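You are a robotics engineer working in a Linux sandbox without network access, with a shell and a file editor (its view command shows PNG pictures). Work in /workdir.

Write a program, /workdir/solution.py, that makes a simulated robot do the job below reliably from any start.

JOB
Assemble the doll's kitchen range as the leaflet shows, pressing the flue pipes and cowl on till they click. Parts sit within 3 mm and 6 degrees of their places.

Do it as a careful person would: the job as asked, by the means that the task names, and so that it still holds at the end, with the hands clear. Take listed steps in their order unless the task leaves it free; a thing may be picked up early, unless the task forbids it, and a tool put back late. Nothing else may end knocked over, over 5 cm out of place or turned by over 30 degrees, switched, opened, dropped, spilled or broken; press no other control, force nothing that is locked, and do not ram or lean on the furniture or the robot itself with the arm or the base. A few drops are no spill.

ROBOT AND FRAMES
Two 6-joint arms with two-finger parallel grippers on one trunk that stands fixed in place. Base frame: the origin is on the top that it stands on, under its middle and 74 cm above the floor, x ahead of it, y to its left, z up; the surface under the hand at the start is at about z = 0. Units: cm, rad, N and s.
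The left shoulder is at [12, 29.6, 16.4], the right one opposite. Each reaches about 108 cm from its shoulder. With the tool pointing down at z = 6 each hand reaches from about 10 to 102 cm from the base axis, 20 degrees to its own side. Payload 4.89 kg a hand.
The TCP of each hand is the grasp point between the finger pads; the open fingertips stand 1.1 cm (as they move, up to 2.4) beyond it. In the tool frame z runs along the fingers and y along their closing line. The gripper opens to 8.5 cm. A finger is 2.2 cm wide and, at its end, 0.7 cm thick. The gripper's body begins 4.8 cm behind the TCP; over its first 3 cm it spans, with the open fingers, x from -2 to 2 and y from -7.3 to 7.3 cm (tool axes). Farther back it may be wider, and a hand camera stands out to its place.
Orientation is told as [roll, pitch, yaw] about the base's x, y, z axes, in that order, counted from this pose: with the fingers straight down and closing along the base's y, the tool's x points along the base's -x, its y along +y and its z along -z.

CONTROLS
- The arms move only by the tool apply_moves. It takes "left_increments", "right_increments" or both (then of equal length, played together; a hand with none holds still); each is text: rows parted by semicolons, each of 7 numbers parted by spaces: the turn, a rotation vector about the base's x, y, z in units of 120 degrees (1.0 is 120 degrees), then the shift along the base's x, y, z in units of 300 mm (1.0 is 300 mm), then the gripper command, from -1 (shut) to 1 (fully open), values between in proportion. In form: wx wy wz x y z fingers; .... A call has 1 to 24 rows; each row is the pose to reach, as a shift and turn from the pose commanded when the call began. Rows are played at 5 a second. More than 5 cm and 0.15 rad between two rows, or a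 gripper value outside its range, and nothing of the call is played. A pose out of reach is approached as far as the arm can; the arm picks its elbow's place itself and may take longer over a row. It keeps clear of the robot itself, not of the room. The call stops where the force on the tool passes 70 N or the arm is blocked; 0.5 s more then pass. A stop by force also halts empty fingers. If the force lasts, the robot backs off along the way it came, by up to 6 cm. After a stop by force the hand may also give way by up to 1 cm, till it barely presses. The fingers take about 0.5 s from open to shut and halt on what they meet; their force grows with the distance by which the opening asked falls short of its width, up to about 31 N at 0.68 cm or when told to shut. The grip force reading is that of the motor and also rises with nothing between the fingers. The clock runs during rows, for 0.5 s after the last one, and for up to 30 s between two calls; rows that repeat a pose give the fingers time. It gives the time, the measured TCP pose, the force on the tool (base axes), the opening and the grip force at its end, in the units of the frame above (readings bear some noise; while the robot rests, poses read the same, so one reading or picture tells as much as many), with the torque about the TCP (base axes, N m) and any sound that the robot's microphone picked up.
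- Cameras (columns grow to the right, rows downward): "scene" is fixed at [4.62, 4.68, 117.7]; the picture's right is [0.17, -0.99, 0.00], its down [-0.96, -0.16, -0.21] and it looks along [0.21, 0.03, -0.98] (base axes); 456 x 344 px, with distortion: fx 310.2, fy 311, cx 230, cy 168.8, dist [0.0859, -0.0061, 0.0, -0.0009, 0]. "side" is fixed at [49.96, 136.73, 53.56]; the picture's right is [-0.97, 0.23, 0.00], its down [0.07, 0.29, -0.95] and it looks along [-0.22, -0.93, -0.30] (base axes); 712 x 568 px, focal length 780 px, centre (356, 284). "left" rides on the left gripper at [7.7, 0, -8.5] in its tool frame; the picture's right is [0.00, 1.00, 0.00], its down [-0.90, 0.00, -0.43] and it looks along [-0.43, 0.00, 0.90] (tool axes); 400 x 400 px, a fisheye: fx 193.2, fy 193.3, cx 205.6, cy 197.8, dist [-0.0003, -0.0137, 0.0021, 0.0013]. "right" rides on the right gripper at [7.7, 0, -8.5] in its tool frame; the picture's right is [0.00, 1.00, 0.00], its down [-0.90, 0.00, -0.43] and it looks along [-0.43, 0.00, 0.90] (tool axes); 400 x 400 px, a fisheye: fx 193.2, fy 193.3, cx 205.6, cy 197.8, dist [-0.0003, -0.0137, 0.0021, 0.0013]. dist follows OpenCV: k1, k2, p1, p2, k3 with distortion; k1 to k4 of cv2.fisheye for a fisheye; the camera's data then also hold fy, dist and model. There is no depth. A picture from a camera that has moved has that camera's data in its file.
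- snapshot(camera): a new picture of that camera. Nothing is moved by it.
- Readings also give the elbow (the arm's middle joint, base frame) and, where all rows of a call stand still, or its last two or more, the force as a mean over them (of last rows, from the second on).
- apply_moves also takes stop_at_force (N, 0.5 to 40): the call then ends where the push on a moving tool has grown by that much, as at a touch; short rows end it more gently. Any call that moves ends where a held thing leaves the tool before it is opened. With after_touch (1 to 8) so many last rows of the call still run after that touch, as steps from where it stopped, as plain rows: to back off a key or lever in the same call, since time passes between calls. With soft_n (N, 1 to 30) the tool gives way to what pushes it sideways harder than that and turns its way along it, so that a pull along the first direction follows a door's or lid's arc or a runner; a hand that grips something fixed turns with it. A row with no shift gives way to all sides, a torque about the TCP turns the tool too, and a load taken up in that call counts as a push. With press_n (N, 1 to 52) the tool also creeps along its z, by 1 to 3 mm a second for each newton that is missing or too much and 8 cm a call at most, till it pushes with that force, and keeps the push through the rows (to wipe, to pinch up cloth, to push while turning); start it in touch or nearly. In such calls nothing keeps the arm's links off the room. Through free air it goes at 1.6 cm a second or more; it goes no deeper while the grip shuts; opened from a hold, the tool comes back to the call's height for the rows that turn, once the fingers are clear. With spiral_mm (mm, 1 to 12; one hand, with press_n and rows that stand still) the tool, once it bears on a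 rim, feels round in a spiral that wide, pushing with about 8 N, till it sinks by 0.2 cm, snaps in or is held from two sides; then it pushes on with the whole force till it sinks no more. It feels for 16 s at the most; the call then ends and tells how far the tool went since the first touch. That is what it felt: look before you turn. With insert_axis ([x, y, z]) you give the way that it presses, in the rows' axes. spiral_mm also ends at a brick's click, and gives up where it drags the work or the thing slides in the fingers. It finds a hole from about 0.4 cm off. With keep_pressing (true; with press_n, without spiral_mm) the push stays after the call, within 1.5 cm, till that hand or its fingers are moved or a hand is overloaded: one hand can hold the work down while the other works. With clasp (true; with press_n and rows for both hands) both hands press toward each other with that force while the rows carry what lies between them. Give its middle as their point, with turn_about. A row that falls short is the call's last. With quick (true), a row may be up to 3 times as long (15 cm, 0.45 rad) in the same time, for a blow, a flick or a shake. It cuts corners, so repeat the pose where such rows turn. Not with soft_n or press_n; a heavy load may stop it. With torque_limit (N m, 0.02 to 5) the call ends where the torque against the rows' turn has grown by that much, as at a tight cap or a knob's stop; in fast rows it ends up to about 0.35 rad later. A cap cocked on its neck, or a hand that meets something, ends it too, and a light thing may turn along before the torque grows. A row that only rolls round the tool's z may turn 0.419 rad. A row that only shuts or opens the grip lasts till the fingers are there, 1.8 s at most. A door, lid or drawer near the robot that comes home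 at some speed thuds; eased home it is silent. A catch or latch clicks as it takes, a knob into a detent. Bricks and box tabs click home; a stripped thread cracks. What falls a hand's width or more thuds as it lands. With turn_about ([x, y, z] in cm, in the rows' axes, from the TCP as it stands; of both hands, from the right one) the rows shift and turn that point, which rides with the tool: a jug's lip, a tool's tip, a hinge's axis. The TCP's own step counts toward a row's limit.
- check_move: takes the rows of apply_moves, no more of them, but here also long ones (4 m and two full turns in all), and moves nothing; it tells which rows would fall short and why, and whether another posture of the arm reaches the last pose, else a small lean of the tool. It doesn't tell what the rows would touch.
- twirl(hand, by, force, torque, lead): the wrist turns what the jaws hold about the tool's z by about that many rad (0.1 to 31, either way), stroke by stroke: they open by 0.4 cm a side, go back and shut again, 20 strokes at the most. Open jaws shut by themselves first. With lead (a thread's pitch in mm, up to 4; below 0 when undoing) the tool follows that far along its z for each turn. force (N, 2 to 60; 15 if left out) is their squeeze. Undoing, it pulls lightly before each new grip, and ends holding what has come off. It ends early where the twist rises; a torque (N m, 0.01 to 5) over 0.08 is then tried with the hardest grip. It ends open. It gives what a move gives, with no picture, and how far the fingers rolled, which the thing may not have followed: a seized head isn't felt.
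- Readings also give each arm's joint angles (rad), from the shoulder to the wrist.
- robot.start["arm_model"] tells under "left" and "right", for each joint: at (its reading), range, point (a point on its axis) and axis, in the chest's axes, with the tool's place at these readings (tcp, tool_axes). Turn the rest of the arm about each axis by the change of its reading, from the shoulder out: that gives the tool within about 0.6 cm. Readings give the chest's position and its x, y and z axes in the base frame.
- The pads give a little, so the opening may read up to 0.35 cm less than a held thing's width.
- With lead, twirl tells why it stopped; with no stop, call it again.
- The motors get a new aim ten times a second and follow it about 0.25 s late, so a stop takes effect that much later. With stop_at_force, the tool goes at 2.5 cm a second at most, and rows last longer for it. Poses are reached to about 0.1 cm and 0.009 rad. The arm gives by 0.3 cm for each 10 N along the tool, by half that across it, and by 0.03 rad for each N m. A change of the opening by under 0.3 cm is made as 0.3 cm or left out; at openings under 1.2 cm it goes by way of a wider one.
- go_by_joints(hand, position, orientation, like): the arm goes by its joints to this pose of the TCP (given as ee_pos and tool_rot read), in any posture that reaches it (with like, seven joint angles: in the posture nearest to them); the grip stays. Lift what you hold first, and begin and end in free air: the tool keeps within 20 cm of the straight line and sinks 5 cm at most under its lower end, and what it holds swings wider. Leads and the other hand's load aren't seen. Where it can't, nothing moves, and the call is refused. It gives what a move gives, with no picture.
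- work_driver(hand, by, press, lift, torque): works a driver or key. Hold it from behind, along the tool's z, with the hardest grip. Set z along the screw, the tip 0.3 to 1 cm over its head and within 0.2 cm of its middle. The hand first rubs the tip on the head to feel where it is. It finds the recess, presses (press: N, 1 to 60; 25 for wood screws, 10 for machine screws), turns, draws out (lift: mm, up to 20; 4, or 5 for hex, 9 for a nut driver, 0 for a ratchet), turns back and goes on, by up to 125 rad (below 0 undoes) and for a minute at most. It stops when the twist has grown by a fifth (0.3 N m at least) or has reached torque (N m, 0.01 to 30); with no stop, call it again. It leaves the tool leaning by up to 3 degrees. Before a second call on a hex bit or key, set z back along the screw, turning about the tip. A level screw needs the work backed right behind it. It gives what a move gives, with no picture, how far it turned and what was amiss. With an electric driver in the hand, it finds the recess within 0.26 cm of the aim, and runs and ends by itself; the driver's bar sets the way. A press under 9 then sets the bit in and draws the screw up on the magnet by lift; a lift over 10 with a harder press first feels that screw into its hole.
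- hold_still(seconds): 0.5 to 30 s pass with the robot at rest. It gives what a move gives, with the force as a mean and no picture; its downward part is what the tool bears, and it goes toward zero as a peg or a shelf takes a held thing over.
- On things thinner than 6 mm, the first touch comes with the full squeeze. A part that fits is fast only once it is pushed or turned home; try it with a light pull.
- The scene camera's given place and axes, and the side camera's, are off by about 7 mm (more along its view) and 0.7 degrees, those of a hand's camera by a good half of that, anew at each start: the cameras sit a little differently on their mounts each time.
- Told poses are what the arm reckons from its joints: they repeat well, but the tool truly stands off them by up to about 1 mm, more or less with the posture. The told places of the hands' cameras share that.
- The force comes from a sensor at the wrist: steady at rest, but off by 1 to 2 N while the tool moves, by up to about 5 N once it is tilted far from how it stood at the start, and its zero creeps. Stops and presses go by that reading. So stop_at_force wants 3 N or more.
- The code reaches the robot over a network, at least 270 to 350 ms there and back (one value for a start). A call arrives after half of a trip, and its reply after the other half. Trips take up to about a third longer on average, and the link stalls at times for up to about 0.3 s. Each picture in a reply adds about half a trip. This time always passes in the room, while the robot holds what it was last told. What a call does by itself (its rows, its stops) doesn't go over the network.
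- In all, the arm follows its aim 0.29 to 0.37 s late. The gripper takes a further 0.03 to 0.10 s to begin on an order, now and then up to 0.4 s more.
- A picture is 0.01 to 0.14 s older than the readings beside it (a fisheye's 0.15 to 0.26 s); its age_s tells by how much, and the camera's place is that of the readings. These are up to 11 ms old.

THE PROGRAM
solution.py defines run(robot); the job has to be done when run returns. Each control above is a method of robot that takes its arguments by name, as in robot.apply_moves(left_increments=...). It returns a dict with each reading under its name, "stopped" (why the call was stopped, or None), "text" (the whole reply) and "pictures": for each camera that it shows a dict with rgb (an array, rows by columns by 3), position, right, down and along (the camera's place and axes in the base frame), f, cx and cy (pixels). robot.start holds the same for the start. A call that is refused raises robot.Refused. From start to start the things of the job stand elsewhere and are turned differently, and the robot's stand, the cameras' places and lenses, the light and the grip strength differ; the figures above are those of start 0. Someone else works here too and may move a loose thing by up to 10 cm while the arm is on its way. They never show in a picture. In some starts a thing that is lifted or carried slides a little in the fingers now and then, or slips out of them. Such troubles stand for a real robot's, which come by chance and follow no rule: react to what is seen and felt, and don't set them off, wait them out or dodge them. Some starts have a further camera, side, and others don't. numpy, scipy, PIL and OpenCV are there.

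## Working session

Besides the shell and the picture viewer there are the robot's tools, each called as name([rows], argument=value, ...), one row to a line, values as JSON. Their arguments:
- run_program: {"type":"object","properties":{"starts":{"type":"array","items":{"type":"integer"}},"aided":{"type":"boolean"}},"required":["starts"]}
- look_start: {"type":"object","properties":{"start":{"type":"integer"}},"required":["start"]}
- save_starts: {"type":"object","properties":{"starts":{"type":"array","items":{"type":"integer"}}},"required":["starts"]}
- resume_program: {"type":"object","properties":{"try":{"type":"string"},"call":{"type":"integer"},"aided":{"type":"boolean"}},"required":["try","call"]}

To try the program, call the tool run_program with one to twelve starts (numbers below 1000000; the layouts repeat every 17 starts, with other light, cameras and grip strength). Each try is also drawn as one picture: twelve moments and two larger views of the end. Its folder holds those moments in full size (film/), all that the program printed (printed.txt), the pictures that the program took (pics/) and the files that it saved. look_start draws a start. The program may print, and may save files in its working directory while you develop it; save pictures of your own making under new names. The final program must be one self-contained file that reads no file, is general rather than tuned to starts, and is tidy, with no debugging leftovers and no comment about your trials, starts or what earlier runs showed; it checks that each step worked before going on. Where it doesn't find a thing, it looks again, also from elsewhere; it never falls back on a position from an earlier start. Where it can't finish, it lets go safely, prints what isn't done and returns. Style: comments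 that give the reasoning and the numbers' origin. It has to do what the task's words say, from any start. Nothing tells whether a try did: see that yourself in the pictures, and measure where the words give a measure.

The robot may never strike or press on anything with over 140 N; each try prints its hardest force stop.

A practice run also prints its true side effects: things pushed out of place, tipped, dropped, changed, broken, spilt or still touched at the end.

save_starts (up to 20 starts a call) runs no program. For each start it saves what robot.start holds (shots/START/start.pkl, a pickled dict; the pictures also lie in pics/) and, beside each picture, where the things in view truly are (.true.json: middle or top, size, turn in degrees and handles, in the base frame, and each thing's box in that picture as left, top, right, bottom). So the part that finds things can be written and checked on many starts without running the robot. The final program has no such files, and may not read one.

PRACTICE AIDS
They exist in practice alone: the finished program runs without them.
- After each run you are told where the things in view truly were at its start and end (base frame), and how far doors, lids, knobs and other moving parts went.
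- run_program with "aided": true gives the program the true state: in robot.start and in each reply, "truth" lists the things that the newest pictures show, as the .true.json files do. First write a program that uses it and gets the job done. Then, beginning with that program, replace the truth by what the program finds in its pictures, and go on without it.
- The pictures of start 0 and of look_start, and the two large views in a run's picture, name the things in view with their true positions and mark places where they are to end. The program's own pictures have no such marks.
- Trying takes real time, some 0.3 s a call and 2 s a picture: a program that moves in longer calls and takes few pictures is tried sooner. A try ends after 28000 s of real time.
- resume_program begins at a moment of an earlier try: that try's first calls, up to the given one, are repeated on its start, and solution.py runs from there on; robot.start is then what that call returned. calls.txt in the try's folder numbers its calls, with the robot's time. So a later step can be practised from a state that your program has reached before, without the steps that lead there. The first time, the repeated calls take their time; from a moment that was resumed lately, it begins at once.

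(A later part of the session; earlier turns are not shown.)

```bash
cd /workdir && cat src/10_maths.py src/20_shapes.py src/30_models.py
```

```text
import itertools
from dataclasses import dataclass, replace
from functools import cached_property, lru_cache

import cv2
import numpy as np
from scipy import ndimage
from scipy.optimize import linear_sum_assignment
from scipy.spatial import ConvexHull
from scipy.spatial.transform import Rotation

# --------------------------------------------------------------------------
# Rigid motions. Lengths are in cm, poses are 4 x 4 matrices.
# --------------------------------------------------------------------------

X, Y, Z = np.eye(3)
DOWN = np.diag([-1.0, 1.0, -1.0])  # tool axes at roll = pitch = yaw = 0


def unit(v):
    v = np.asarray(v, float)
    return v / np.maximum(np.linalg.norm(v, axis=-1, keepdims=True), 1e-12)


def cross(u, v):
    return np.array([u[1] * v[2] - u[2] * v[1], u[2] * v[0] - u[0] * v[2], u[0] * v[1] - u[1] * v[0]])


def turn(vector):
    """Rotation matrix of a rotation vector in rad."""
    return cv2.Rodrigues(np.asarray(vector, float))[0]


def about(axis, degrees):
    return turn(unit(axis) * np.radians(degrees))


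def turn_vector(matrix):
    return Rotation.from_matrix(matrix[:3, :3]).as_rotvec()


def pose(position=(0, 0, 0), rotation=np.eye(3)):
    matrix = np.eye(4)
    matrix[:3, :3], matrix[:3, 3] = rotation, position
    return matrix


def inverse(a):
    return pose(-a[:3, :3].T @ a[:3, 3], a[:3, :3].T)


def apply(a, points):
    return np.asarray(points, float) @ a[:3, :3].T + a[:3, 3]


def shifted(a, shift):
    return pose(a[:3, 3] + shift, a[:3, :3])


def turned(a, rotation, centre):
    """Pose a, turned about a point that is given in the outer frame."""
    return pose(centre + rotation @ (a[:3, 3] - centre), rotation @ a[:3, :3])


def gap(a, b):
    """Distance in cm and angle in degrees between two poses."""
    cosine = (np.trace(a[:3, :3].T @ b[:3, :3]) - 1) / 2
    return np.linalg.norm(a[:3, 3] - b[:3, 3]), np.degrees(np.arccos(np.clip(cosine, -1, 1)))


def between(a, b, share):
    rotation = turn(share * turn_vector(b[:3, :3] @ a[:3, :3].T)) @ a[:3, :3]
    return pose(a[:3, 3] + share * (b[:3, 3] - a[:3, 3]), rotation)


def twist(a, b, centre):
    """The shift of a point and the turn about it that take pose a to pose b."""
    return np.concatenate([apply(b, centre) - apply(a, centre), turn_vector(b[:3, :3] @ a[:3, :3].T)])


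def twisted(a, change, centre):
    return shifted(turned(a, turn(change[3:]), apply(a, centre)), change[:3])


def angle(u, v):
    return np.degrees(np.arccos(np.clip(unit(u) @ unit(v), -1, 1)))


def swing(u, v):
    """The shortest rotation that takes direction u to direction v."""
    axis = cross(u, v)
    return about(axis if np.linalg.norm(axis) > 1e-9 else cross(u, [0.6, 0.8, 0.1]), angle(u, v))


# --------------------------------------------------------------------------
# Shapes: unions of boxes and cones, less holes. They give the edges that a
# camera would see, the colour along each ray and the distance to a point.
# --------------------------------------------------------------------------

class Box:
    def __init__(self, xs, ys, zs, paint, at=np.eye(4)):
        corners = np.sort(np.array([xs, ys, zs], float), axis=1)
        self.at = at @ pose(corners.mean(axis=1))
        self.half = (corners[:, 1] - corners[:, 0]) / 2
        self.paint = paint

    def span(self, eye, rays):
        """Where the rays enter and leave the solid."""
        rays = np.where(np.abs(rays) < 1e-9, 1e-9, rays)
        middle, reach = -eye / rays, self.half / np.abs(rays)
        near, far = middle - reach, middle + reach
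        return (np.maximum(np.maximum(near[:, 0], near[:, 1]), near[:, 2]),
                np.minimum(np.minimum(far[:, 0], far[:, 1]), far[:, 2]))

    def normals(self, points):
        return np.eye(3)[np.argmax(np.abs(points) - self.half, axis=1)] * np.sign(points)

    def distance(self, points):
        out = np.abs(points) - self.half
        return np.linalg.norm(np.maximum(out, 0), axis=-1) + np.minimum(out.max(axis=-1), 0)

    def creases(self, step):
        points, tangents = [], []
        for axis in range(3):
            along = spread(self.half[axis], step)
            for signs in itertools.product((-1, 1), repeat=2):
                line = np.tile(np.insert(signs, axis, 0) * self.half, (len(along), 1))
                line[:, axis] = along
                points.append(line)
                tangents.append(np.tile(np.eye(3)[axis], (len(along), 1)))
        return np.vstack(points), np.vstack(tangents)

    def limbs(self, eye, step):
        return np.zeros((0, 3)), np.zeros((0, 3))


class Cone:
    def __init__(self, zs, radii, paint, at=np.eye(4)):
        self.at = at @ pose([0, 0, (zs[0] + zs[1]) / 2])
        self.radius = (radii[0] + radii[1]) / 2
        self.slope = (radii[1] - radii[0]) / (zs[1] - zs[0])
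        self.half = np.array([max(radii), max(radii), abs(zs[1] - zs[0]) / 2])
        self.paint = paint

    def span(self, eye, rays):
        rise = np.where(np.abs(rays[:, 2]) < 1e-9, 1e-9, rays[:, 2])
        middle, reach = -eye[2] / rise, self.half[2] / np.abs(rise)
        radius, growth = self.radius + self.slope * eye[2], self.slope * rise
        a = rays[:, 0] ** 2 + rays[:, 1] ** 2 - growth ** 2 + 1e-12
        b = rays[:, :2] @ eye[:2] - radius * growth
        square = b ** 2 - a * (eye[:2] @ eye[:2] - radius ** 2)
        root = np.sqrt(np.maximum(square, 0)) / np.abs(a)
        first, second = -b / a - root, -b / a + root
        # A ray that is steeper than the cone's side stays in it to one end.
        near = np.where(a > 0, first, np.where(growth > 0, second, -np.inf))
        far = np.where(a > 0, second, np.where(growth > 0, np.inf, first))
        far = np.where((square < 0) & (a > 0), -np.inf, far)
        return np.maximum(near, middle - reach), np.minimum(far, middle + reach)

    def outside(self, points):
        side = np.hypot(points[..., 0], points[..., 1]) - self.radius - self.slope * points[..., 2]
        return side / np.hypot(1, self.slope), np.abs(points[..., 2]) - self.half[2]

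    def normals(self, points):
        side, end = self.outside(points)
        outward = unit(unit(points * [1, 1, 0]) - self.slope * Z)
        return np.where((side > end)[:, None], outward, np.sign(points[:, 2:]) * Z)

    def distance(self, points):
        side, end = self.outside(points)
        return np.hypot(np.maximum(side, 0), np.maximum(end, 0)) + np.minimum(np.maximum(side, end), 0)

    def creases(self, step):
        points, tangents = [], []
        for z in (-self.half[2], self.half[2]):
            radius = self.radius + self.slope * z
            angles = spread(np.pi, step / max(radius, step))
            ring = np.column_stack([np.cos(angles), np.sin(angles), 0 * angles])
            points.append(radius * ring + z * Z)
            tangents.append(np.cross(Z, ring))
        return np.vstack(points), np.vstack(tangents)

    def limbs(self, eye, step):
        """The two lines along which the side turns away from the eye."""
        cosine = (self.radius + self.slope * eye[2]) / max(np.hypot(eye[0], eye[1]), 1e-9)
        z = spread(self.half[2], step / np.hypot(1, self.slope))[:, None]
        points, tangents = [], []
        for sign in (-1, 1):
            bearing = np.arctan2(eye[1], eye[0]) + sign * np.arccos(np.clip(cosine, -1, 1))
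            outward = np.array([np.cos(bearing), np.sin(bearing), 0])
            points.append((self.radius + self.slope * z) * outward + z * Z)
            tangents.append(np.tile(unit(self.slope * outward + Z), (len(z), 1)))
        return np.vstack(points), np.vstack(tangents)


def spread(half, step):
    """Evenly spaced values in -half..half, about a step apart."""
    count = max(1, int(2 * half / step + 0.487))
    return ((np.arange(count) + 0.5) / count * 2 - 1) * half


def lathe(profile, paint, at=np.eye(4)):
    """Cones through a list of (height, radius) about the z axis."""
    return [Cone((a[0], b[0]), (a[1], b[1]), paint, at)
            for a, b in zip(profile, profile[1:]) if b[0] != a[0]]


def wire(points, radius, paint):
    """Rods from point to point."""
    points = np.array(points, float)
    return [Cone((0, np.linalg.norm(b - a)), (radius, radius), paint, pose(a, swing(Z, b - a)))
            for a, b in zip(points, points[1:])]


class Shape:
    def __init__(self, solids, holes=(), step=0.16):
        self.solids, self.holes, self.step = list(solids), list(holes), step
        self.members = self.solids + self.holes
        self.into = [inverse(s.at) for s in self.members]
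        self.paints = np.array([s.paint for s in self.members])
        creases = [s.creases(step) for s in self.members]
        self.points = np.vstack([apply(s.at, c[0]) for s, c in zip(self.members, creases)])
        self.tangents = np.vstack([c[1] @ s.at[:3, :3].T for s, c in zip(self.members, creases)])
        self.skin = self.points[np.abs(self.distance(self.points)) < 0.005]
        self.low, self.high = self.skin.min(axis=0), self.skin.max(axis=0)
        self.centre = (self.low + self.high) / 2
        self.radius = np.linalg.norm(self.skin - self.centre, axis=1).max() + step

    def distance(self, points):
        each = [s.distance(apply(into, points)) for s, into in zip(self.members, self.into)]
        result = np.min(each[:len(self.solids)], axis=0)
        for hole in each[len(self.solids):]:
            result = np.maximum(result, -hole)
        return result

    def edges(self, eye):
        points, tangents = [self.points], [self.tangents]
        for solid, into in zip(self.members, self.into):
            if isinstance(solid, Cone):
                p, t = solid.limbs(apply(into, eye), self.step)
                points.append(apply(solid.at, p))
                tangents.append(t @ solid.at[:3, :3].T)
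        return np.vstack(points), np.vstack(tangents)

    def cast(self, eye, rays):
        """Depth of the first hit along each unit ray, and the member hit."""
        spans = [s.span(apply(into, eye), rays @ s.at[:3, :3]) for s, into in zip(self.members, self.into)]
        count = len(self.solids)
        near, far = np.array([s[0] for s in spans[:count]]), np.array([s[1] for s in spans[:count]])
        member = np.repeat(np.arange(count)[:, None], len(rays), axis=1)
        for index, (enter, leave) in enumerate(spans[count:], count):
            within = (near > enter) & (near < leave)
            near, member = np.where(within, leave, near), np.where(within, index, member)
        near = np.where((near < far) & (near > 0), near, np.inf)
        first, columns = np.argmin(near, axis=0), np.arange(len(rays))
        return near[first, columns], member[first, columns]

    def normals(self, points, member):
        result = np.zeros_like(points)
        for index in np.unique(member):
            solid, chosen = self.members[index], member == index
            sign = 1 if index < len(self.solids) else -1
            result[chosen] = sign * solid.normals(apply(self.into[index], points[chosen])) @ solid.at[:3, :3].T
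        return result
# --------------------------------------------------------------------------
# The kit and the workplace, as measured in the hand cameras' pictures.
# The range's frame: origin under the middle of its body on the board's top,
# x to its back, y to the left (the fire box's side), z up.
# --------------------------------------------------------------------------

BOARD_TOP = 0.9
PLINTH, FLOOR, LEDGE, WALL_TOP, HOB_TOP = 1.13, 2.8, 4.6, 8.4, 9.0  # heights in the range
FIRE_Y, OVEN_Y, INSIDE_X, GROOVE_X = 3.7, -2.4, 0.24, -2.42  # middles in the range
HOB_X, HOLE_X, HOLE_Y, FLUE_X = -0.04, -0.75, 4.12, 1.96  # the hob's middle, its holes and its pin
PIN = 0.9  # length of the pins that take the flue's parts
FORWARD = about(Y, -90)  # takes z to the range's front


def range_shape():
    tall = (FLOOR, WALL_TOP)
    solids = [Box((-6.2, 4.35), (-9.05, 9.05), (0, PLINTH), "slate"),
              Box((-2.8, 2.8), (-6.2, 6.2), (2.4, FLOOR), "green"),
              Box((-4.2, -2.8), (1.75, 5.7), (2.4, FLOOR), "green"),  # apron
              Box((-2.8, -2.02), (1.5, 5.9), (4.35, LEDGE), "green"),  # sill
              Box((2.5, 2.8), (-6.2, 6.2), tall, "green")]
    solids += [Box((-2.8, 2.8), ys, tall, "green") for ys in ((-6.2, -5.9), (1.1, 1.5), (5.9, 6.2))]
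    for ys in ((-5.9, -5.5), (0.7, 1.1), (1.5, 1.9), (5.5, 5.9)):  # lips of the grooves
        solids += [Box(xs, ys, tall, "green") for xs in ((-2.8, -2.62), (-2.2, -2.02))]
    solids += [Box((-2.02, 2.5), ys, (FLOOR, LEDGE), "black") for ys in ((1.5, 1.9), (5.5, 5.9))]
    rim = pose([INSIDE_X, OVEN_Y, FLOOR])
    for s in (-1, 1):
        solids += [Box((1.25 * s, 1.65 * s), (-2.57, 2.57), (0, 0.3), "black", rim),
                   Box((-1.25, 1.25), (2.17 * s, 2.57 * s), (0, 0.3), "black", rim)]
    return Shape(solids, step=0.2)


RANGE = range_shape()
BOARD = Shape([Box((-7.7, 24.3), (-39, 39), (-BOARD_TOP, 0), "board")], step=1.0)
# Two slotted holders and two pegs are fixed on the board.
SLOT_DEPTH = 1.2


def holder(x, y, length, slot):
    """Four walls round a slot that is 0.36 wide."""
    return Shape([Box(xs, ys, (0, SLOT_DEPTH), "wood", pose([x, y, 0], about(Z, a))) for a in (0, 180)
                  for xs, ys in (((0.18, 0.79), (-length / 2, length / 2)), ((-0.18, 0.18), (slot / 2, length / 2)))])


HOLDERS = {holder(4.78, 23, 5.62, 4.42): 4.42, holder(12.28, 25, 8.2, 7): 7}  # with their slots' lengths
FIXTURES = [*HOLDERS, *(Shape([Cone((0, 0.85), (0.42, 0.42), "wood", pose([4.8, y, 0]))]) for y in (-22.5, -29.5))]
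# The leaflet leans back by 36 degrees behind the board; this is the room it may take.
LEAFLET = Shape([Box((0, 20), (-32, 27), (0, 34), "paper", pose([24.3, 0, -BOARD_TOP], about(Y, 36)))], step=4)
# In the base frame: the walls, the shelf over the table's back, and the feet of the mast and the arms.
ROOM = Shape([Box((72, 90), (-80, 100), (0, 120), "wall"), Box((-60, 90), (-80, -61.5), (0, 120), "wall"),
              Box((45, 90), (-80, 100), (68, 120), "wall")], step=20)
MAST = Shape([Cone((0, 4.8), (5.3, 5.3), "robot"), Cone((4.8, 9), (4.6, 3.4), "robot"),
              Box((-7, 7), (-2.8, 2.8), (8.5, 12), "robot")], step=0.5)
FEET = [Shape([Cone((0, 3), (8.3, 8.3), "robot", pose([6, y, 0]))], step=0.5) for y in (-42, 42)]


# Where a pinch's middle may lie on the pad, from its end and from its middle line, and what that costs.
BITES = ((0.8, 0, 0), (0.55, 0, 0.3), (0.55, 0.5, 0.6), (0.55, -0.5, 0.6), (0.3, 0, 1), (0.35, 0.75, 1.3), (0.35, -0.75, 1.3))


@dataclass(eq=False)
class Pinch:
    """Two opposite faces that the pads can take: their middle, the closing
    line and the width. Round or sloping faces let the pads climb off."""
    point: tuple
    axis: np.ndarray
    width: float
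    room: float = 1.0  # how much wider the jaws open on their way to it
    cost: float = 0.0
    short: float = 0.0  # the fingers are in the way for so much of the way in


@dataclass(eq=False)
class Part:
    name: str
    shape: Shape
    seat: tuple  # where the middle of its underside ends, in the range
    order: int  # in how many turns about its z it looks the same
    pinches: list
    travel: float  # the straight way in, from where it first comes close
    play: float  # how far it may be off to the side on that way
    wires: list = ()  # thin handles on a round body; only they tell how it is turned
    out: tuple = (0, 0, 1)  # the way in, reversed
    tipped: tuple = (0, 0)  # degrees and height at which it is let go, where no finger fits behind it
    clicks: bool = False
    push: tuple = None  # where the shut fingertips are when they push it home
    top: float = 0  # its height in the middle, if the fingertips can rub it into place
    host: str = None  # the part that it is centred on, if not the range

    def __post_init__(self):
        self.is_door = "door" in self.name
        self.lead = 1.5 if self.out[2] else 0.6  # the hand waits so far before the way in
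        self.turns = [pose(rotation=about(Z, 360 * i / self.order)) for i in range(self.order)]
        self.plain = replace(self, order=ROUND, wires=()) if self.wires else self
        if self.wires:
            self.shape = Shape(self.shape.solids + self.wires, self.shape.holes)

    def let_go(self, pinch):
        """The pose in the range at which the fingers leave it."""
        degrees, height = self.tipped
        at = turned(np.eye(4), about(Y, -degrees), self.shape.low * X)
        return shifted(at, np.add(self.seat, height * Z + pinch.short * np.array(self.out)))


ROUND = 24


def knob(at, scale):
    profile = [(0, 0.16), (0.43, 0.16), (0.43, 0.4), (0.9, 0.4), (1.03, 0.24)]
    return lathe(np.array(profile) * scale, "brass", pose(at, FORWARD))


def door(name, width, height, knob_y, seat):
    shape = Shape([Box((-0.15, 0.15), (-width / 2, width / 2), (0, height), "cream"),
                   *knob((-0.15, knob_y, height / 2), (0.95, 0.88))])
    pinches = [Pinch((-0.78, knob_y, height / 2), Y, 0.7, 1.2, 1.0, height - 1.3),  # face up: by its knob
               Pinch((0, 0.6 - width / 2, height / 2), Z, height),  # face down: by its ends, where the knob props it up
               Pinch((0, 1.7 - width / 2, height / 2), Z, height, 0.7, 1.0),
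               Pinch((0, 0, height - 0.3), X, 0.3, 1.4),  # upright: by its faces
               Pinch((0, -0.9, height - 0.4), X, 0.3, 1.4, 0.3, 0.5),  # on its side: by its faces, nearer to the upper corner
               Pinch((0, 0.45 - width / 2, height - 0.45), X, 0.3, 1.4, 1.5, 1.5)]
    return Part(name, shape, seat, 1, pinches, height, 0.06, push=(0, 0, height))


def pipe(name, length, paint, height, host):
    profile = [(0, 0.82), (0.52, 0.82), (0.52, 0.75), (length - 0.3, 0.75), (length - 0.3, 0.81), (length, 0.81)]
    shape = Shape(lathe(profile, paint) + pin(pose([0, 0, length])), [Cone((-0.003, 1), (0.55, 0.55), paint)])
    pinches = [Pinch((0, 0, z), Y, 1.5, 1.0, abs(z - 0.6 * length) / 3) for z in np.arange(length - 0.9, 0.8, -0.9)]
    return Part(name, shape, (FLUE_X, 0, height), ROUND, pinches, PIN, 0.12,
                clicks=True, push=(0, 0, length + PIN), host=host)


def pin(at):
    return lathe([(0, 0.5), (0.67, 0.5), (PIN, 0.37)], "silver", at)


def kit():
    bars = [Box((c - 0.2, c + 0.2), (-1.8, 1.8), (0, 0.3), "black", pose(rotation=about(Z, a)))
            for c in (-0.96, 0, 0.96) for a in (0, 90)]
    walls = [Box((1.8, 2.1), (-2.1, 2.1), (0, 1.3), "black", pose(rotation=about(Z, a))) for a in range(0, 360, 90)]
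    tin = [Box((-1, 1), (-1.5, 1.5), (1.37, 1.87), "loaf"), Box((-0.64, 0.64), (-1.87, 1.87), (1.37, 1.87), "loaf"),
           Box((-1.15, 1.15), (-2.07, 2.07), (0, 1.37), "silver")]
    pan = Shape([Box((0.2, 4.9), (-1.5, 1.5), (0, 0.2), "black"), Box((-0.27, 0), (-1.7, 1.7), (0, 1.75), "cream"),
                 *(Box(xs, (-1.5, 1.5), (0, 1.2), "black") for xs in ((0, 0.2), (4.9, 5.1))),
                 *(Box((0, 5.1), (1.5 * s, 1.7 * s), (0, 1.2), "black") for s in (-1, 1)),
                 *knob((-0.27, 0, 0.82), (1.32, 1.15))])
    hob = Shape([Box((-2.92, 2.92), (-6.62, 6.62), (0.47, 1.07), "black"), *pin(pose([FLUE_X - HOB_X, 0, 1.07])),
                 *(Box((-1.88, 2.44), (5.5 * s, 5.78 * s), (0, 0.47), "black") for s in (-1, 1))],
                [Cone((0.467, 1.073), (1.3, 1.3), "black", pose([HOLE_X - HOB_X, HOLE_Y * s, 0])) for s in (-1, 0, 1)])
    cowl = Shape(lathe([(0, 0.83), (1.2, 0.83), (1.2, 1.15), (1.38, 1.15), (2.08, 0.18)], "black"),
                 [Cone((-0.003, 1), (0.55, 0.55), "black")])
    pot = Shape(lathe([(0, 1.1), (0.4, 1.1), (0.4, 1.4), (0.6, 1.55), (2.6, 1.55)], "copper"),
                [Cone((0.5, 2.603), (1.42, 1.42), "lining")])
    handle = np.array([(-0.39, 1.55, 2.19), (-0.39, 1.88, 2.19), (0.39, 1.88, 2.19), (0.39, 1.55, 2.19)])
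    cover = lathe([(0, 1.08), (0.4, 1.08), (0.4, 1.55), (0.62, 1.55), (0.72, 0.37), (1.23, 0.37),
                   (1.23, 0.6), (2.0, 0.6), (2.15, 0.42)], "silver")
    lid = (lathe([(0, 1.2), (0.5, 1.2), (0.5, 1.55), (0.7, 1.55), (1.08, 0.3)], "copper")
           + lathe([(1.08, 0.3), (1.28, 0.3), (1.28, 0.49), (1.9, 0.49)], "black"))
    kettle = lathe([(0, 1.05), (0.35, 1.05), (0.35, 1.35), (0.85, 1.57), (1.73, 1.57), (2.33, 1.29), (2.75, 0.2)], "blue")
    spout = wire([(0, -1.55, 1.4), (0, -2.02, 1.82), (0, -2.19, 2.43)], 0.17, "blue")
    bow = wire([(0, 1.1 * np.cos(a), 2.4 + 1.51 * np.sin(a)) for a in np.linspace(0, np.pi, 7)], 0.14, "black")
    return [  # in the leaflet's order; within a step, the oven door and the pot go first, to have room for the fingers
        Part("grate", Shape(bars + walls), (INSIDE_X, FIRE_Y, LEDGE), 4,
             [Pinch((-1.95, 0, 1.0), X, 0.3, 1.0), Pinch((0, 0, 0.65), X, 4.2, 1.0, 2.0)], 3.8, 0.1, top=0.3),
        Part("loaf tin", Shape(tin), (INSIDE_X, OVEN_Y, FLOOR), 2,
             [Pinch((0, 0, 1.15), X, 2.3), Pinch((0, 0, 0.9), Y, 4.14, 1.0, 1.0)], 6.0, 0.1, tipped=(20, 0.03), top=2.1),
        Part("coal", Shape(lathe([(0, 1.6), (0.88, 1.6), (1.44, 1.13), (1.68, 0.8)], "coal")),
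             (INSIDE_X, FIRE_Y, LEDGE + 0.3), ROUND, [Pinch((0, 0, 0.8), X, 3.17)], 3.0, 0.2, tipped=(25, 0.9), top=1.7),
        Part("ash pan", pan, (-2.8, FIRE_Y, FLOOR), 1,
             [Pinch((0, 0, 1.0), Y, 3.44, short=2.0), *(Pinch((x, 0, 0.9), Y, 3.44, 0.9, 0.5, 5.1) for x in (2.2, 3.8)),
              *(Pinch((2.5, y, 0.95), Y, 0.2, 1.1, 1.0, 5.1) for y in (-1.6, 1.6))],
             5.1, 0.1, out=(-1, 0, 0), push=(-2.7, 0, 0.45)),
        door("oven door", 6.87, 5.56, -2.32, (GROOVE_X, OVEN_Y, FLOOR)),
        door("fire door", 4.26, 3.78, -1.08, (GROOVE_X, FIRE_Y, LEDGE)),
        Part("hob", hob, (HOB_X, 0, WALL_TOP - 0.47), 1, [Pinch((0, 0, 0.85), X, 5.8)], 0.5, 0.1),
        pipe("long pipe", 5.2, "black", HOB_TOP, "hob"),
        pipe("brass pipe", 2.8, "brass", HOB_TOP + 5.2, "long pipe"),
        Part("cowl", cowl, (FLUE_X, 0, HOB_TOP + 8), ROUND, [Pinch((0, 0, 1.28), Y, 2.28)], PIN, 0.12,
             clicks=True, push=(0, 0, 2.08), host="brass pipe"),
        Part("pot", pot, (HOLE_X, 0, HOB_TOP - 0.4), 2,
             [Pinch((0, 0, 1.9), about(Z, a) @ X, 3.1, 1.5 if abs(a) > 40 else 1.0, 0.3 * bool(a % 90)) for a in range(-60, 91, 30)],
             0.5, 0.15, wire(handle, 0.06, "brass") + wire(handle * [1, -1, 1], 0.06, "brass"), host="hob"),
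        Part("cover", Shape(cover), (HOLE_X, HOLE_Y, HOB_TOP - 0.4), ROUND,
             [Pinch((0, 0, 1.65), Y, 1.2), Pinch((0, 0, 0.5), Y, 3.1, 1.0, 2.0)], 0.5, 0.15, host="hob"),
        Part("kettle", Shape(kettle), (HOLE_X, -HOLE_Y, HOB_TOP - 0.4), 1,
             [*(Pinch((0, 0, 1.4), about(Z, a) @ X, 3.15, 1.0, abs(a) / 100) for a in (0, -30, 30)), Pinch((0, 0, 3.85), X, 0.4, 1.4, 2.5)],
             0.5, 0.15, spout + bow, host="hob"),
        Part("lid", Shape(lid), (HOLE_X, 0, HOB_TOP + 1.7), ROUND,
             [Pinch((0, 0, 1.62), Y, 0.98), Pinch((0, 0, 0.6), Y, 3.1, 1.0, 2.0)], 0.5, 0.12, host="pot"),
    ]
```

```bash
cd /workdir && cat src/40_robot.py src/50_space.py
```

```text
# --------------------------------------------------------------------------
# The robot: its hands, its arms and the calls that move them.
# --------------------------------------------------------------------------

class Trouble(Exception):
    """A step went wrong in a way that a new look and a new try may mend."""


WIDE = 8.52  # the jaws' full opening
MOUNT = pose([7.68, 0, -8.45], np.array([[0, 1, 0], [-0.9028, 0, -0.43], [-0.43, 0, 0.9028]]).T)


def finger_tip(opening):
    """How far the fingertips stand beyond the TCP: they swing on links of 5.75 cm."""
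    return np.sqrt(5.749 ** 2 - (opening / 2 - 0.57) ** 2) - 3.3


def finger_links(opening):
    """The three links behind the finger on the +y side, as ends in (y, z), and their half width in x."""
    h, joint = opening / 2, finger_tip(opening) - 4.45
    elbow = (h + 2.35, joint - 0.35)
    return [((h + 1.3, joint + 0.25), elbow, 1.3), ((1.27, -7.8), (h + 0.75, joint), 1.95),
            ((h + 2.5, joint - 0.65), (5.5 + 0.17 * h, -6.35 - 0.55 * h), 1.3)]


@lru_cache(maxsize=None)
def hand_shape(opening):
    """The hand in its tool frame. The steps on a finger's back were found by touch."""
    solids = [Box((-2, 2), (-3.6, 3.6), (-7.8, -4.8), "robot"), Cone((-16, -7.8), (4.2, 4.2), "robot"),
              Box((-5.6, -3), (-2, 2), (-11, -7), "robot"), Box((-1.4, 1.4), (-1.4, 1.4), (-2.7, -0.1), "robot", MOUNT)]
    for side in (np.eye(4), pose(rotation=about(Z, 180))):
        tip = side @ pose([0, opening / 2, finger_tip(opening)])
        solids += [Box((-1.1, 1.1), (0, 0.68), (-3.75, 0), "robot", tip),
                   Box((-0.75, 0.75), (0.68, 1.08), (-3.9, -0.55), "robot", tip),
                   Box((-0.75, 0.75), (1.08, 1.38), (-3.9, -0.85), "robot", tip)]
        for a, b, half in finger_links(opening):
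            a, b = np.array([0, *a]), np.array([0, *b])
            solids.append(Box((-half, half), (-0.55, 0.55), (-0.45, np.linalg.norm(b - a) + 0.45), "robot",
                              side @ pose(a, about(X, np.degrees(np.arctan2(a[1] - b[1], b[2] - a[2]))))))
    return Shape(solids, step=0.25)


def beads(a, b, count, radius):
    """A row of balls, each as x, y, z and radius."""
    share = np.linspace(0, 1, count)[:, None]
    return np.column_stack([np.asarray(a) * (1 - share) + np.asarray(b) * share, np.full(count, radius)])


def moved_balls(a, balls):
    return np.column_stack([apply(a, balls[:, :3]), balls[:, 3]])


@lru_cache(maxsize=None)
def hand_balls(opening):
    """A rougher and slightly larger hand, for ways through the air."""
    h, tip = opening / 2, finger_tip(opening)
    balls = [beads((0, 0, -8.5), (0, 0, -14), 3, 4.0), beads((-4.3, 0, -8), (-4.3, 0, -10), 2, 2.0),
             beads((8.2, 0, -9.6), (5.5, 0, -10.8), 2, 2.1)]
    for s, x in itertools.product((-1, 1), (-0.55, 0.55)):
        balls.append(beads((x, s * (h + 0.55), tip - 0.55), (x, s * (h + 0.7), tip - 3.3), 4, 0.8))
        balls += [beads((2 * x, s * a[0], a[1]), (2 * x, s * b[0], b[1]), 3, 0.9) for a, b, _ in finger_links(opening)]
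    return np.vstack(balls)


def ball_gaps(a, b):
    """Least gap between balls a (..., n, 4) and balls b (..., m, 4)."""
    squares = sum((a[..., :, None, i] - b[..., None, :, i]) ** 2 for i in range(3))
    return (np.sqrt(squares) - a[..., :, None, 3] - b[..., None, :, 3]).min(axis=(-1, -2))


# The camera mast as the controller keeps clear of it, found with check_move.
POLE = np.vstack([beads((0, 0, 1), (0, 0, 7), 3, 3.8), beads((0, 0, 9), (-15, 0, 82), 26, 2.2)])


class Kinematics:
    """Closed-form kinematics of one arm, in the posture that it starts in.
    The lengths are those between the axes of robot.start["arm_model"]."""

    UPPER, FORE, OFFSET, WRIST, TOOL, SHOULDER = 42.5, 39.2, 13.4, 10.0, 24.2, 13.8

    def __init__(self, name, start):
        model = start["arm_model"][name]
        self.side = 1.0 if name == "right" else -1.0
        self.base = np.array(start["chest position"]) + model["point"][0]
        self.limits = np.delete(np.array(model["range"]), 2, axis=0)
        self.limits[2, 0], self.limits[4] = 0.3, (0.35, np.pi - 0.35)  # away from the stretched elbow and wrist

    def bearings(self, heading):
        cosine, sine = np.cos(heading), np.sin(heading)
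        return np.array([cosine, sine, 0]), self.side * np.array([-sine, cosine, 0])

    def chain(self, q):
        ahead, across = self.bearings(self.side * q[0])

        def leaning(a):
            return np.sin(a) * ahead + np.cos(a) * Z

        elbow = self.base + self.UPPER * leaning(q[1])
        wrist = elbow + self.FORE * leaning(q[1] + q[2])
        link = leaning(q[1] + q[2] - q[3] + np.pi / 2)
        z = np.sin(q[4]) * leaning(q[1] + q[2] - q[3] + np.pi) + np.cos(q[4]) * across
        x = turn(self.side * q[5] * z) @ -link
        position = wrist + self.OFFSET * across + self.WRIST * link + self.TOOL * z
        return pose(position, np.column_stack([x, cross(z, x), z])), across, elbow, wrist, link

    def forward(self, q):
        return self.chain(q)[0]

    def balls(self, q):
        """The arm as balls: 0-2 the foot, 3-14 the shoulder and
        upper arm, 15-27 the elbow and forearm, 28-38 the wrist."""
        tool, across, elbow, wrist, link = self.chain(q)
        base, z, second = self.base, tool[:3, 2], wrist + self.OFFSET * across
        third = second + self.WRIST * link
        return np.vstack([
            beads(base - 14 * Z, base + 2 * Z, 3, 6.7), beads(base + 4 * across, base + 15.8 * across, 3, 6.0),
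            beads(base + self.SHOULDER * across, elbow + self.SHOULDER * across, 9, 5.3),
            beads(elbow + 2 * across, elbow + 15 * across, 3, 5.9), beads(elbow, wrist, 10, 4.3),
            beads(wrist - 2 * across, second - across, 4, 4.4), beads(second - link, third, 3, 4.6),
            beads(third - 2 * z, third + 9 * z, 4, 4.2)])

    def solve(self, tool, margin=0.05):
        """The joint angles of a pose, or None where it is out of reach."""
        s, z = self.side, tool[:3, 2]
        third = tool[:3, 3] - self.TOOL * z - self.base
        radius = np.hypot(third[0], third[1])
        if radius < self.OFFSET + 2:
            return None
        heading = np.arctan2(third[1], third[0]) - s * np.arcsin(self.OFFSET / radius)
        ahead, across = self.bearings(heading)
        link = s * unit(cross(z, across))
        wrist = third - self.WRIST * link
        out, up = wrist @ ahead, wrist[2]
        cosine = (out ** 2 + up ** 2 - self.UPPER ** 2 - self.FORE ** 2) / (2 * self.UPPER * self.FORE)
        if abs(cosine) > 0.995:
            return None
        bend = np.arccos(cosine)
        lean = np.arctan2(out, up) - np.arctan2(self.FORE * np.sin(bend), self.UPPER + self.FORE * cosine)
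        pitch = lean + bend + np.pi / 2 - np.arctan2(link @ ahead, link[2])
        pitch = (pitch - self.limits[3, 0]) % (2 * np.pi) + self.limits[3, 0]
        roll = s * np.arctan2(cross(-link, tool[:3, 0]) @ z, -link @ tool[:3, 0])
        q = np.array([s * heading, lean, bend, pitch, np.arccos(np.clip(z @ across, -1, 1)), roll])
        return q if np.all((q > self.limits[:, 0] + margin) & (q < self.limits[:, 1] - margin)) else None


def straight(a, b, step):
    """Rows from one pose to another, at most a step and 6 degrees apart."""
    distance, degrees = gap(a, b)
    count = int(max(1, np.ceil(distance / step), np.ceil(degrees / 6)))
    return [between(a, b, i / count) for i in range(1, count + 1)]


class Arm:
    # Where an arm waits while the other works: the left turns its shoulder
    # away from the parts; the right has the wall beside it and can't.
    PARKED = {"left": (-2.6, -0.2, 1.6, 1.4, np.pi / 2, 0), "right": (-0.55, -0.3, 1.75, 1.45, np.pi / 2, 0)}

    def __init__(self, robot, name):
        self.robot, self.name = robot, name
        self.kinematics = Kinematics(name, robot.start)
        self.read(robot.start)
        self.parked = self.kinematics.forward(self.PARKED[name])
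        self.parked_balls = self.balls(self.parked, WIDE)
        self.mount = MOUNT  # the camera on the tool, until it is calibrated
        self.aim = self.tool  # the commanded pose, which the rows count from
        self.opening = WIDE  # as commanded
        self.load = None  # the part in the jaws and its pose in the tool frame
        self.clicks = 0  # how many have been heard
        self.other = None

    def read(self, reply):
        rotation = Rotation.from_euler("xyz", reply[self.name + "_tool_rot"]).as_matrix() @ DOWN
        self.tool = pose(reply[self.name + "_ee_pos"], rotation)
        self.joints = np.delete(reply[self.name + "_joint angles"], 2)  # the third reading is no joint
        self.width = reply[self.name + "_width"]
        self.force = np.array(reply[self.name + "_ft_force"])

    def balls(self, tool, opening):
        q = self.kinematics.solve(tool, margin=-0.1)
        return np.vstack([self.kinematics.balls(self.joints if q is None else q), moved_balls(tool, hand_balls(round(opening, 1)))])

    def self_clearance(self, balls):
        """Room that is left before the controller would hold the arm back, for balls
        (..., n, 4) of arm and hand. The margins are those that check_move shows."""
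        moving, hand = balls[..., 6:, :], balls[..., 39:, :]
        return np.min([ball_gaps(moving, self.other.parked_balls[:39]) - 3.0, ball_gaps(moving, POLE) - 0.8,
                       ball_gaps(balls[..., 32:, :], balls[..., :15, :]) - 3.2,
                       ball_gaps(hand, balls[..., 18:27, :]) - 2.5], axis=0)

    def increments(self, rows):
        numbers = [[*turn_vector(row[:3, :3] @ self.aim[:3, :3].T) / np.radians(120),
                    *(row[:3, 3] - self.aim[:3, 3]) / 30, 2 * self.opening / WIDE - 1] for row in rows]
        return {self.name + "_increments": "; ".join(" ".join(f"{value:.5f}" for value in row) for row in numbers)}

    def can_play(self, rows):
        """Asks the controller, whose idea of the robot's own room is not quite that of the balls."""
        some = rows[::-1][::len(rows) // 24 + 1][::-1]
        return "fall short" not in self.robot.check_move(**self.increments(some))["text"]

    def play(self, rows, **options):
        """Moves the tool through poses. Tells whether a touch stopped it."""
        for first in range(0, len(rows), 24):
            chunk = rows[first:first + 24]
            reply = self.robot.apply_moves(**self.increments(chunk), **options)
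            self.read(reply)
            self.clicks += "snap" in reply["text"] or "click" in reply["text"]
            stopped, short = reply["stopped"], "out of reach" in reply["text"]
            self.aim = self.tool if stopped or short else chunk[-1]
            if stopped and "stop_at_force" in options and "force on the tool changed" in stopped:
                return True
            if stopped or short and gap(self.tool, chunk[-1])[0] > 0.3:
                raise Trouble(stopped or f"the {self.name} arm fell short")
        return False

    def line(self, target, step=1.5):
        """Goes straight to a pose; a last row at rest lets the arm catch up."""
        return self.play(straight(self.aim, target, step) + [target])

    def home_in(self, target, lead):
        """Comes to a pose over the last stretch `lead`. The joints stick and leave the tool up
        to 0.5 mm and 0.4 degrees off, so it moves on in steps, each aimed off by what was missing."""
        self.line(shifted(target, -lead))
        for share in (1, 2 / 3, 1 / 3):
            missing = twist(self.tool, shifted(target, -share * lead), np.zeros(3))
            self.play([twisted(shifted(self.aim, lead / 3), 0.7 * missing, np.zeros(3))] * 2)
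            trace(missing)

    def feel(self, direction, distance, force=4, slow=(0, 0.6)):
        """Moves until it touches, and tells whether it did. A stop comes 0.3 s late, so on
        the first and last stretch that are to be slow, rows of 1 mm keep the overshoot at 5 N."""
        stops = [0.0]
        while stops[-1] < distance:
            stops.append(min(distance, stops[-1] + (0.1 if not slow[0] <= stops[-1] <= distance - slow[1] - 0.4 else 0.4)))
        return self.play([shifted(self.aim, direction * stop) for stop in stops[1:] + stops[-1:]], stop_at_force=force)

    def set_jaws(self, opening):
        self.opening = float(np.clip(opening, 0, WIDE))
        self.play([self.aim] * 2)


# --------------------------------------------------------------------------
# Free space. An obstacle is a shape with its pose in the base frame.
# --------------------------------------------------------------------------

TABLE = Shape([Box((-10, 74), (-60, 75), (-5, 0), "table")], step=20)
CRUISE = 5.3  # above the tallest loose part, wherever someone may have put it
OPEN = 1.5  # the arm lags and cuts corners, so it needs this much room on long ways


def distances(obstacles, points, reach):
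    """Distance from points (n, 3) to the nearest obstacle, as far as a reach."""
    result = np.full(len(points), float(reach))
    for shape, at in obstacles:
        local = (points - at[:3, 3]) @ at[:3, :3]
        near = np.all((local > shape.low - reach) & (local < shape.high + reach), axis=1)
        if near.any():
            result[near] = np.minimum(result[near], shape.distance(local[near]))
    return result


def ball_clearance(obstacles, balls):
    """Least gap to the obstacles, for balls (..., n, 4)."""
    flat = balls.reshape(-1, 4)
    return (distances(obstacles, flat[:, :3], 8) - flat[:, 3]).reshape(balls.shape[:-1]).min(axis=-1)


def gaps(obstacles, shape, at, reach):
    """A shape's gaps to the obstacles within a reach. Solids first meet with an
    edge of one of them, so the edges of each are tried against the other."""
    skin, centre = apply(at, shape.skin), apply(at, shape.centre)
    for other, place in obstacles:
        local = apply(inverse(place), centre)
        if np.linalg.norm(local - np.clip(local, other.low, other.high)) < shape.radius + reach:
            yield distances([(other, place)], skin, reach).min()
            yield distances([(shape, at)], apply(place, other.skin), reach).min()


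def room(obstacles, shape, at, reach):
    return min(gaps(obstacles, shape, at, reach), default=reach)


def is_clear(obstacles, shape, at, margin):
    return all(each >= margin for each in gaps(obstacles, shape, at, margin + 0.01))


def can_stand(arm, tool, opening, obstacles):
    """Whether the arm reaches a pose, clear of the robot and with its links clear of the room."""
    if arm.kinematics.solve(tool) is None:
        return False
    balls = arm.balls(tool, opening)
    return arm.self_clearance(balls) > 0 and ball_clearance(obstacles, balls[6:39]) > OPEN


def clearances(arm, poses, obstacles):
    """For each pose, the room that is left above CRUISE, beyond OPEN and to the robot itself."""
    own = np.array([arm.balls(p, arm.width) for p in poses])
    balls = own
    if arm.load:
        part, held = arm.load
        points = apply(held, part.shape.skin[::max(1, len(part.shape.skin) // 40)])
        load = np.column_stack([points, np.full(len(points), 0.3)])
        balls = np.concatenate([own, [moved_balls(p, load) for p in poses]], axis=1)
    return np.column_stack([(balls[:, 39:, 2] - balls[:, 39:, 3]).min(axis=1) - CRUISE,
                            ball_clearance(obstacles, balls[:, 6:]) - OPEN, arm.self_clearance(own)])


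def exits(arm, tool, obstacles):
    """Poses in the open that the hand and its load reach from a pose on a straight line, the
    steepest first. Their room may not shrink on it, and has to grow after a slot's depth."""
    shapes = [(hand_shape(round(arm.width, 1)), np.eye(4))] + ([(arm.load[0].plain.shape, arm.load[1])] if arm.load else [])

    def tightest(at):
        return min(room(obstacles, shape, at @ held, 0.8) for shape, held in shapes)

    def follow(way):
        lost = 0
        for distance in (0.4, 0.8, 1.3, *range(2, 15)):
            at = shifted(tool, distance * way)
            here = tightest(at)
            if arm.kinematics.solve(at, 0) is None or here < min(0.5, first + 0.15 * max(0, distance - 1.5)) - 0.06:
                return []
            *spare, own = clearances(arm, [at], obstacles)[0]
            lost += 0.8 - here + 0.1 * max(0, 2 - own) + 0.02
            if min(spare) >= 0:
                return [(lost, at)]
        return []

    if clearances(arm, [tool], obstacles)[0, :2].min() > -0.1:
        yield tool
    first = tightest(tool)
    for slant in (0, 30, 60, 90):
        found = [end for bearing in range(0, 360, 45 if slant else 360) for end in follow(about(Z, bearing) @ about(Y, slant) @ Z)]
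        yield from (at for _, at in sorted(found, key=lambda end: end[0]))


def leg(arm, a, b):
    """Closely spaced poses from a to b: straight if only the height differs, else by the joints."""
    qa, qb = arm.kinematics.solve(a, -0.1), arm.kinematics.solve(b, -0.1)
    if qa is None or qb is None:
        return None
    distance, degrees = gap(a, b)
    if degrees < 0.1 and np.linalg.norm(a[:2, 3] - b[:2, 3]) < 0.01:
        return [a] + straight(a, b, 0.7)
    count = int(max(distance / 0.7, np.abs(qb - qa).max() / 0.03, abs(qb[0] - qa[0]) / 0.015)) + 2
    return [a] + [arm.kinematics.forward(q) for q in np.linspace(qa, qb, count)[1:-1]] + [b]


def is_free_way(arm, poses, obstacles):
    """Whether a way stays in the open, and a centimetre from the controller's limit unless its ends are nearer."""
    poses = poses[:-1:2] + poses[-1:]
    if any(arm.kinematics.solve(p, 0) is None for p in poses[1:]):
        return False
    spare = clearances(arm, poses, obstacles)
    return np.all(spare > np.min([spare[0], spare[-1], (0, 0, 1)], axis=0) - 0.2)


def rows_along(poses):
    """Rows within the limits of apply_moves, shorter towards both ends of a leg."""
    rows, last = [], poses[0]
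    for here, following in zip(poses[1:], poses[2:]):
        to_end = min(gap(here, end)[0] + gap(here, end)[1] / 6 for end in (poses[0], poses[-1]))
        distance, degrees = gap(last, following)
        if distance > min(4.4, 1.8 + 0.7 * to_end) or degrees > 8.2:
            rows.append(here)
            last = here
    return rows + [poses[-1]]


def open_ways(arm, start, end, obstacles):
    """Rows from one pose in the open to another: over the lowest height that is free, else by a detour."""
    random = np.random.default_rng(0)
    for attempt in range(36):
        height = min(start[2, 3], end[2, 3]) + (0, 3, 6, 10, 14, 19)[attempt % 6]
        stops = [start, *(shifted(p, Z * max(0, height - p[2, 3])) for p in (start, end)), end]
        if attempt >= 6:
            joints = [arm.kinematics.solve(p, -0.1) for p in stops[1:3]]
            if joints[0] is None or joints[1] is None:
                continue
            middle = arm.kinematics.forward((joints[0] + joints[1]) / 2)
            middle = pose([random.uniform(20, 40), middle[1, 3] + random.uniform(-15, 15), random.uniform(16, 30)],
                          swing(middle[:3, 2], -Z) @ middle[:3, :3])
            stops.insert(2, middle)
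        legs = [leg(arm, a, b) for a, b in zip(stops, stops[1:]) if max(gap(a, b)) > 0.01]
        if None not in legs and (not legs or is_free_way(arm, sum(legs, []), obstacles)):
            yield sum(map(rows_along, legs), []) + [end]


def ways_to(arm, target, obstacles):
    """Rows from the open, where the hand is, to a pose that may lie in a tight place."""
    for gate in itertools.islice(exits(arm, target, obstacles), 4):
        for rows in itertools.islice(open_ways(arm, arm.aim, gate, obstacles), 4):
            yield rows if gate is target else rows + straight(gate, target, 1.0) + [target]


def viewpoints(arm, point, distance, toward, obstacles):
    """Poses from which the hand's camera sees a point, unhidden and above the
    fingers in its picture. Those from the given direction and near the hand come first."""
    options = []
    hiding = [thing for thing in obstacles if distances([thing], point[None], 2)[0] > 1.5]
    slants = [np.eye(3)] + [about(Z, a) @ about(Y, b) for b in (15, 30, 45) for a in range(0, 360, 45)]
    for slant, roll, farther in itertools.product(slants, range(0, 360, 30), (0, 5, 12)):
        axes = swing(Z, toward) @ slant @ about(Z, roll) @ DOWN
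        eye = point - (distance + farther) * axes[:, 2]
        tool = pose(eye - axes @ arm.mount[:3, 3], axes)
        joints = arm.kinematics.solve(tool, 0.1) if axes[2, 2] < -0.45 else None
        if joints is not None:
            cost = angle(-axes[:, 2], toward) / 10 + farther / 3 + 0.5 * np.abs(joints - arm.joints).sum()
            options.append((cost, eye, tool))
    for _, eye, tool in sorted(options, key=lambda option: option[0]):
        if not can_stand(arm, tool, WIDE, obstacles):
            continue
        balls = arm.balls(tool, arm.width)
        sight = beads(point + 2.5 * unit(eye - point), eye, 16, 0.7)
        if (arm.self_clearance(balls) > 1.5 and ball_clearance(obstacles, balls[39:]) > OPEN and ball_clearance(hiding, sight) > 0
                and ball_gaps(sight, np.vstack([balls[:28], arm.other.parked_balls[:15], POLE[3:]])) > 0.5):
            yield tool
```

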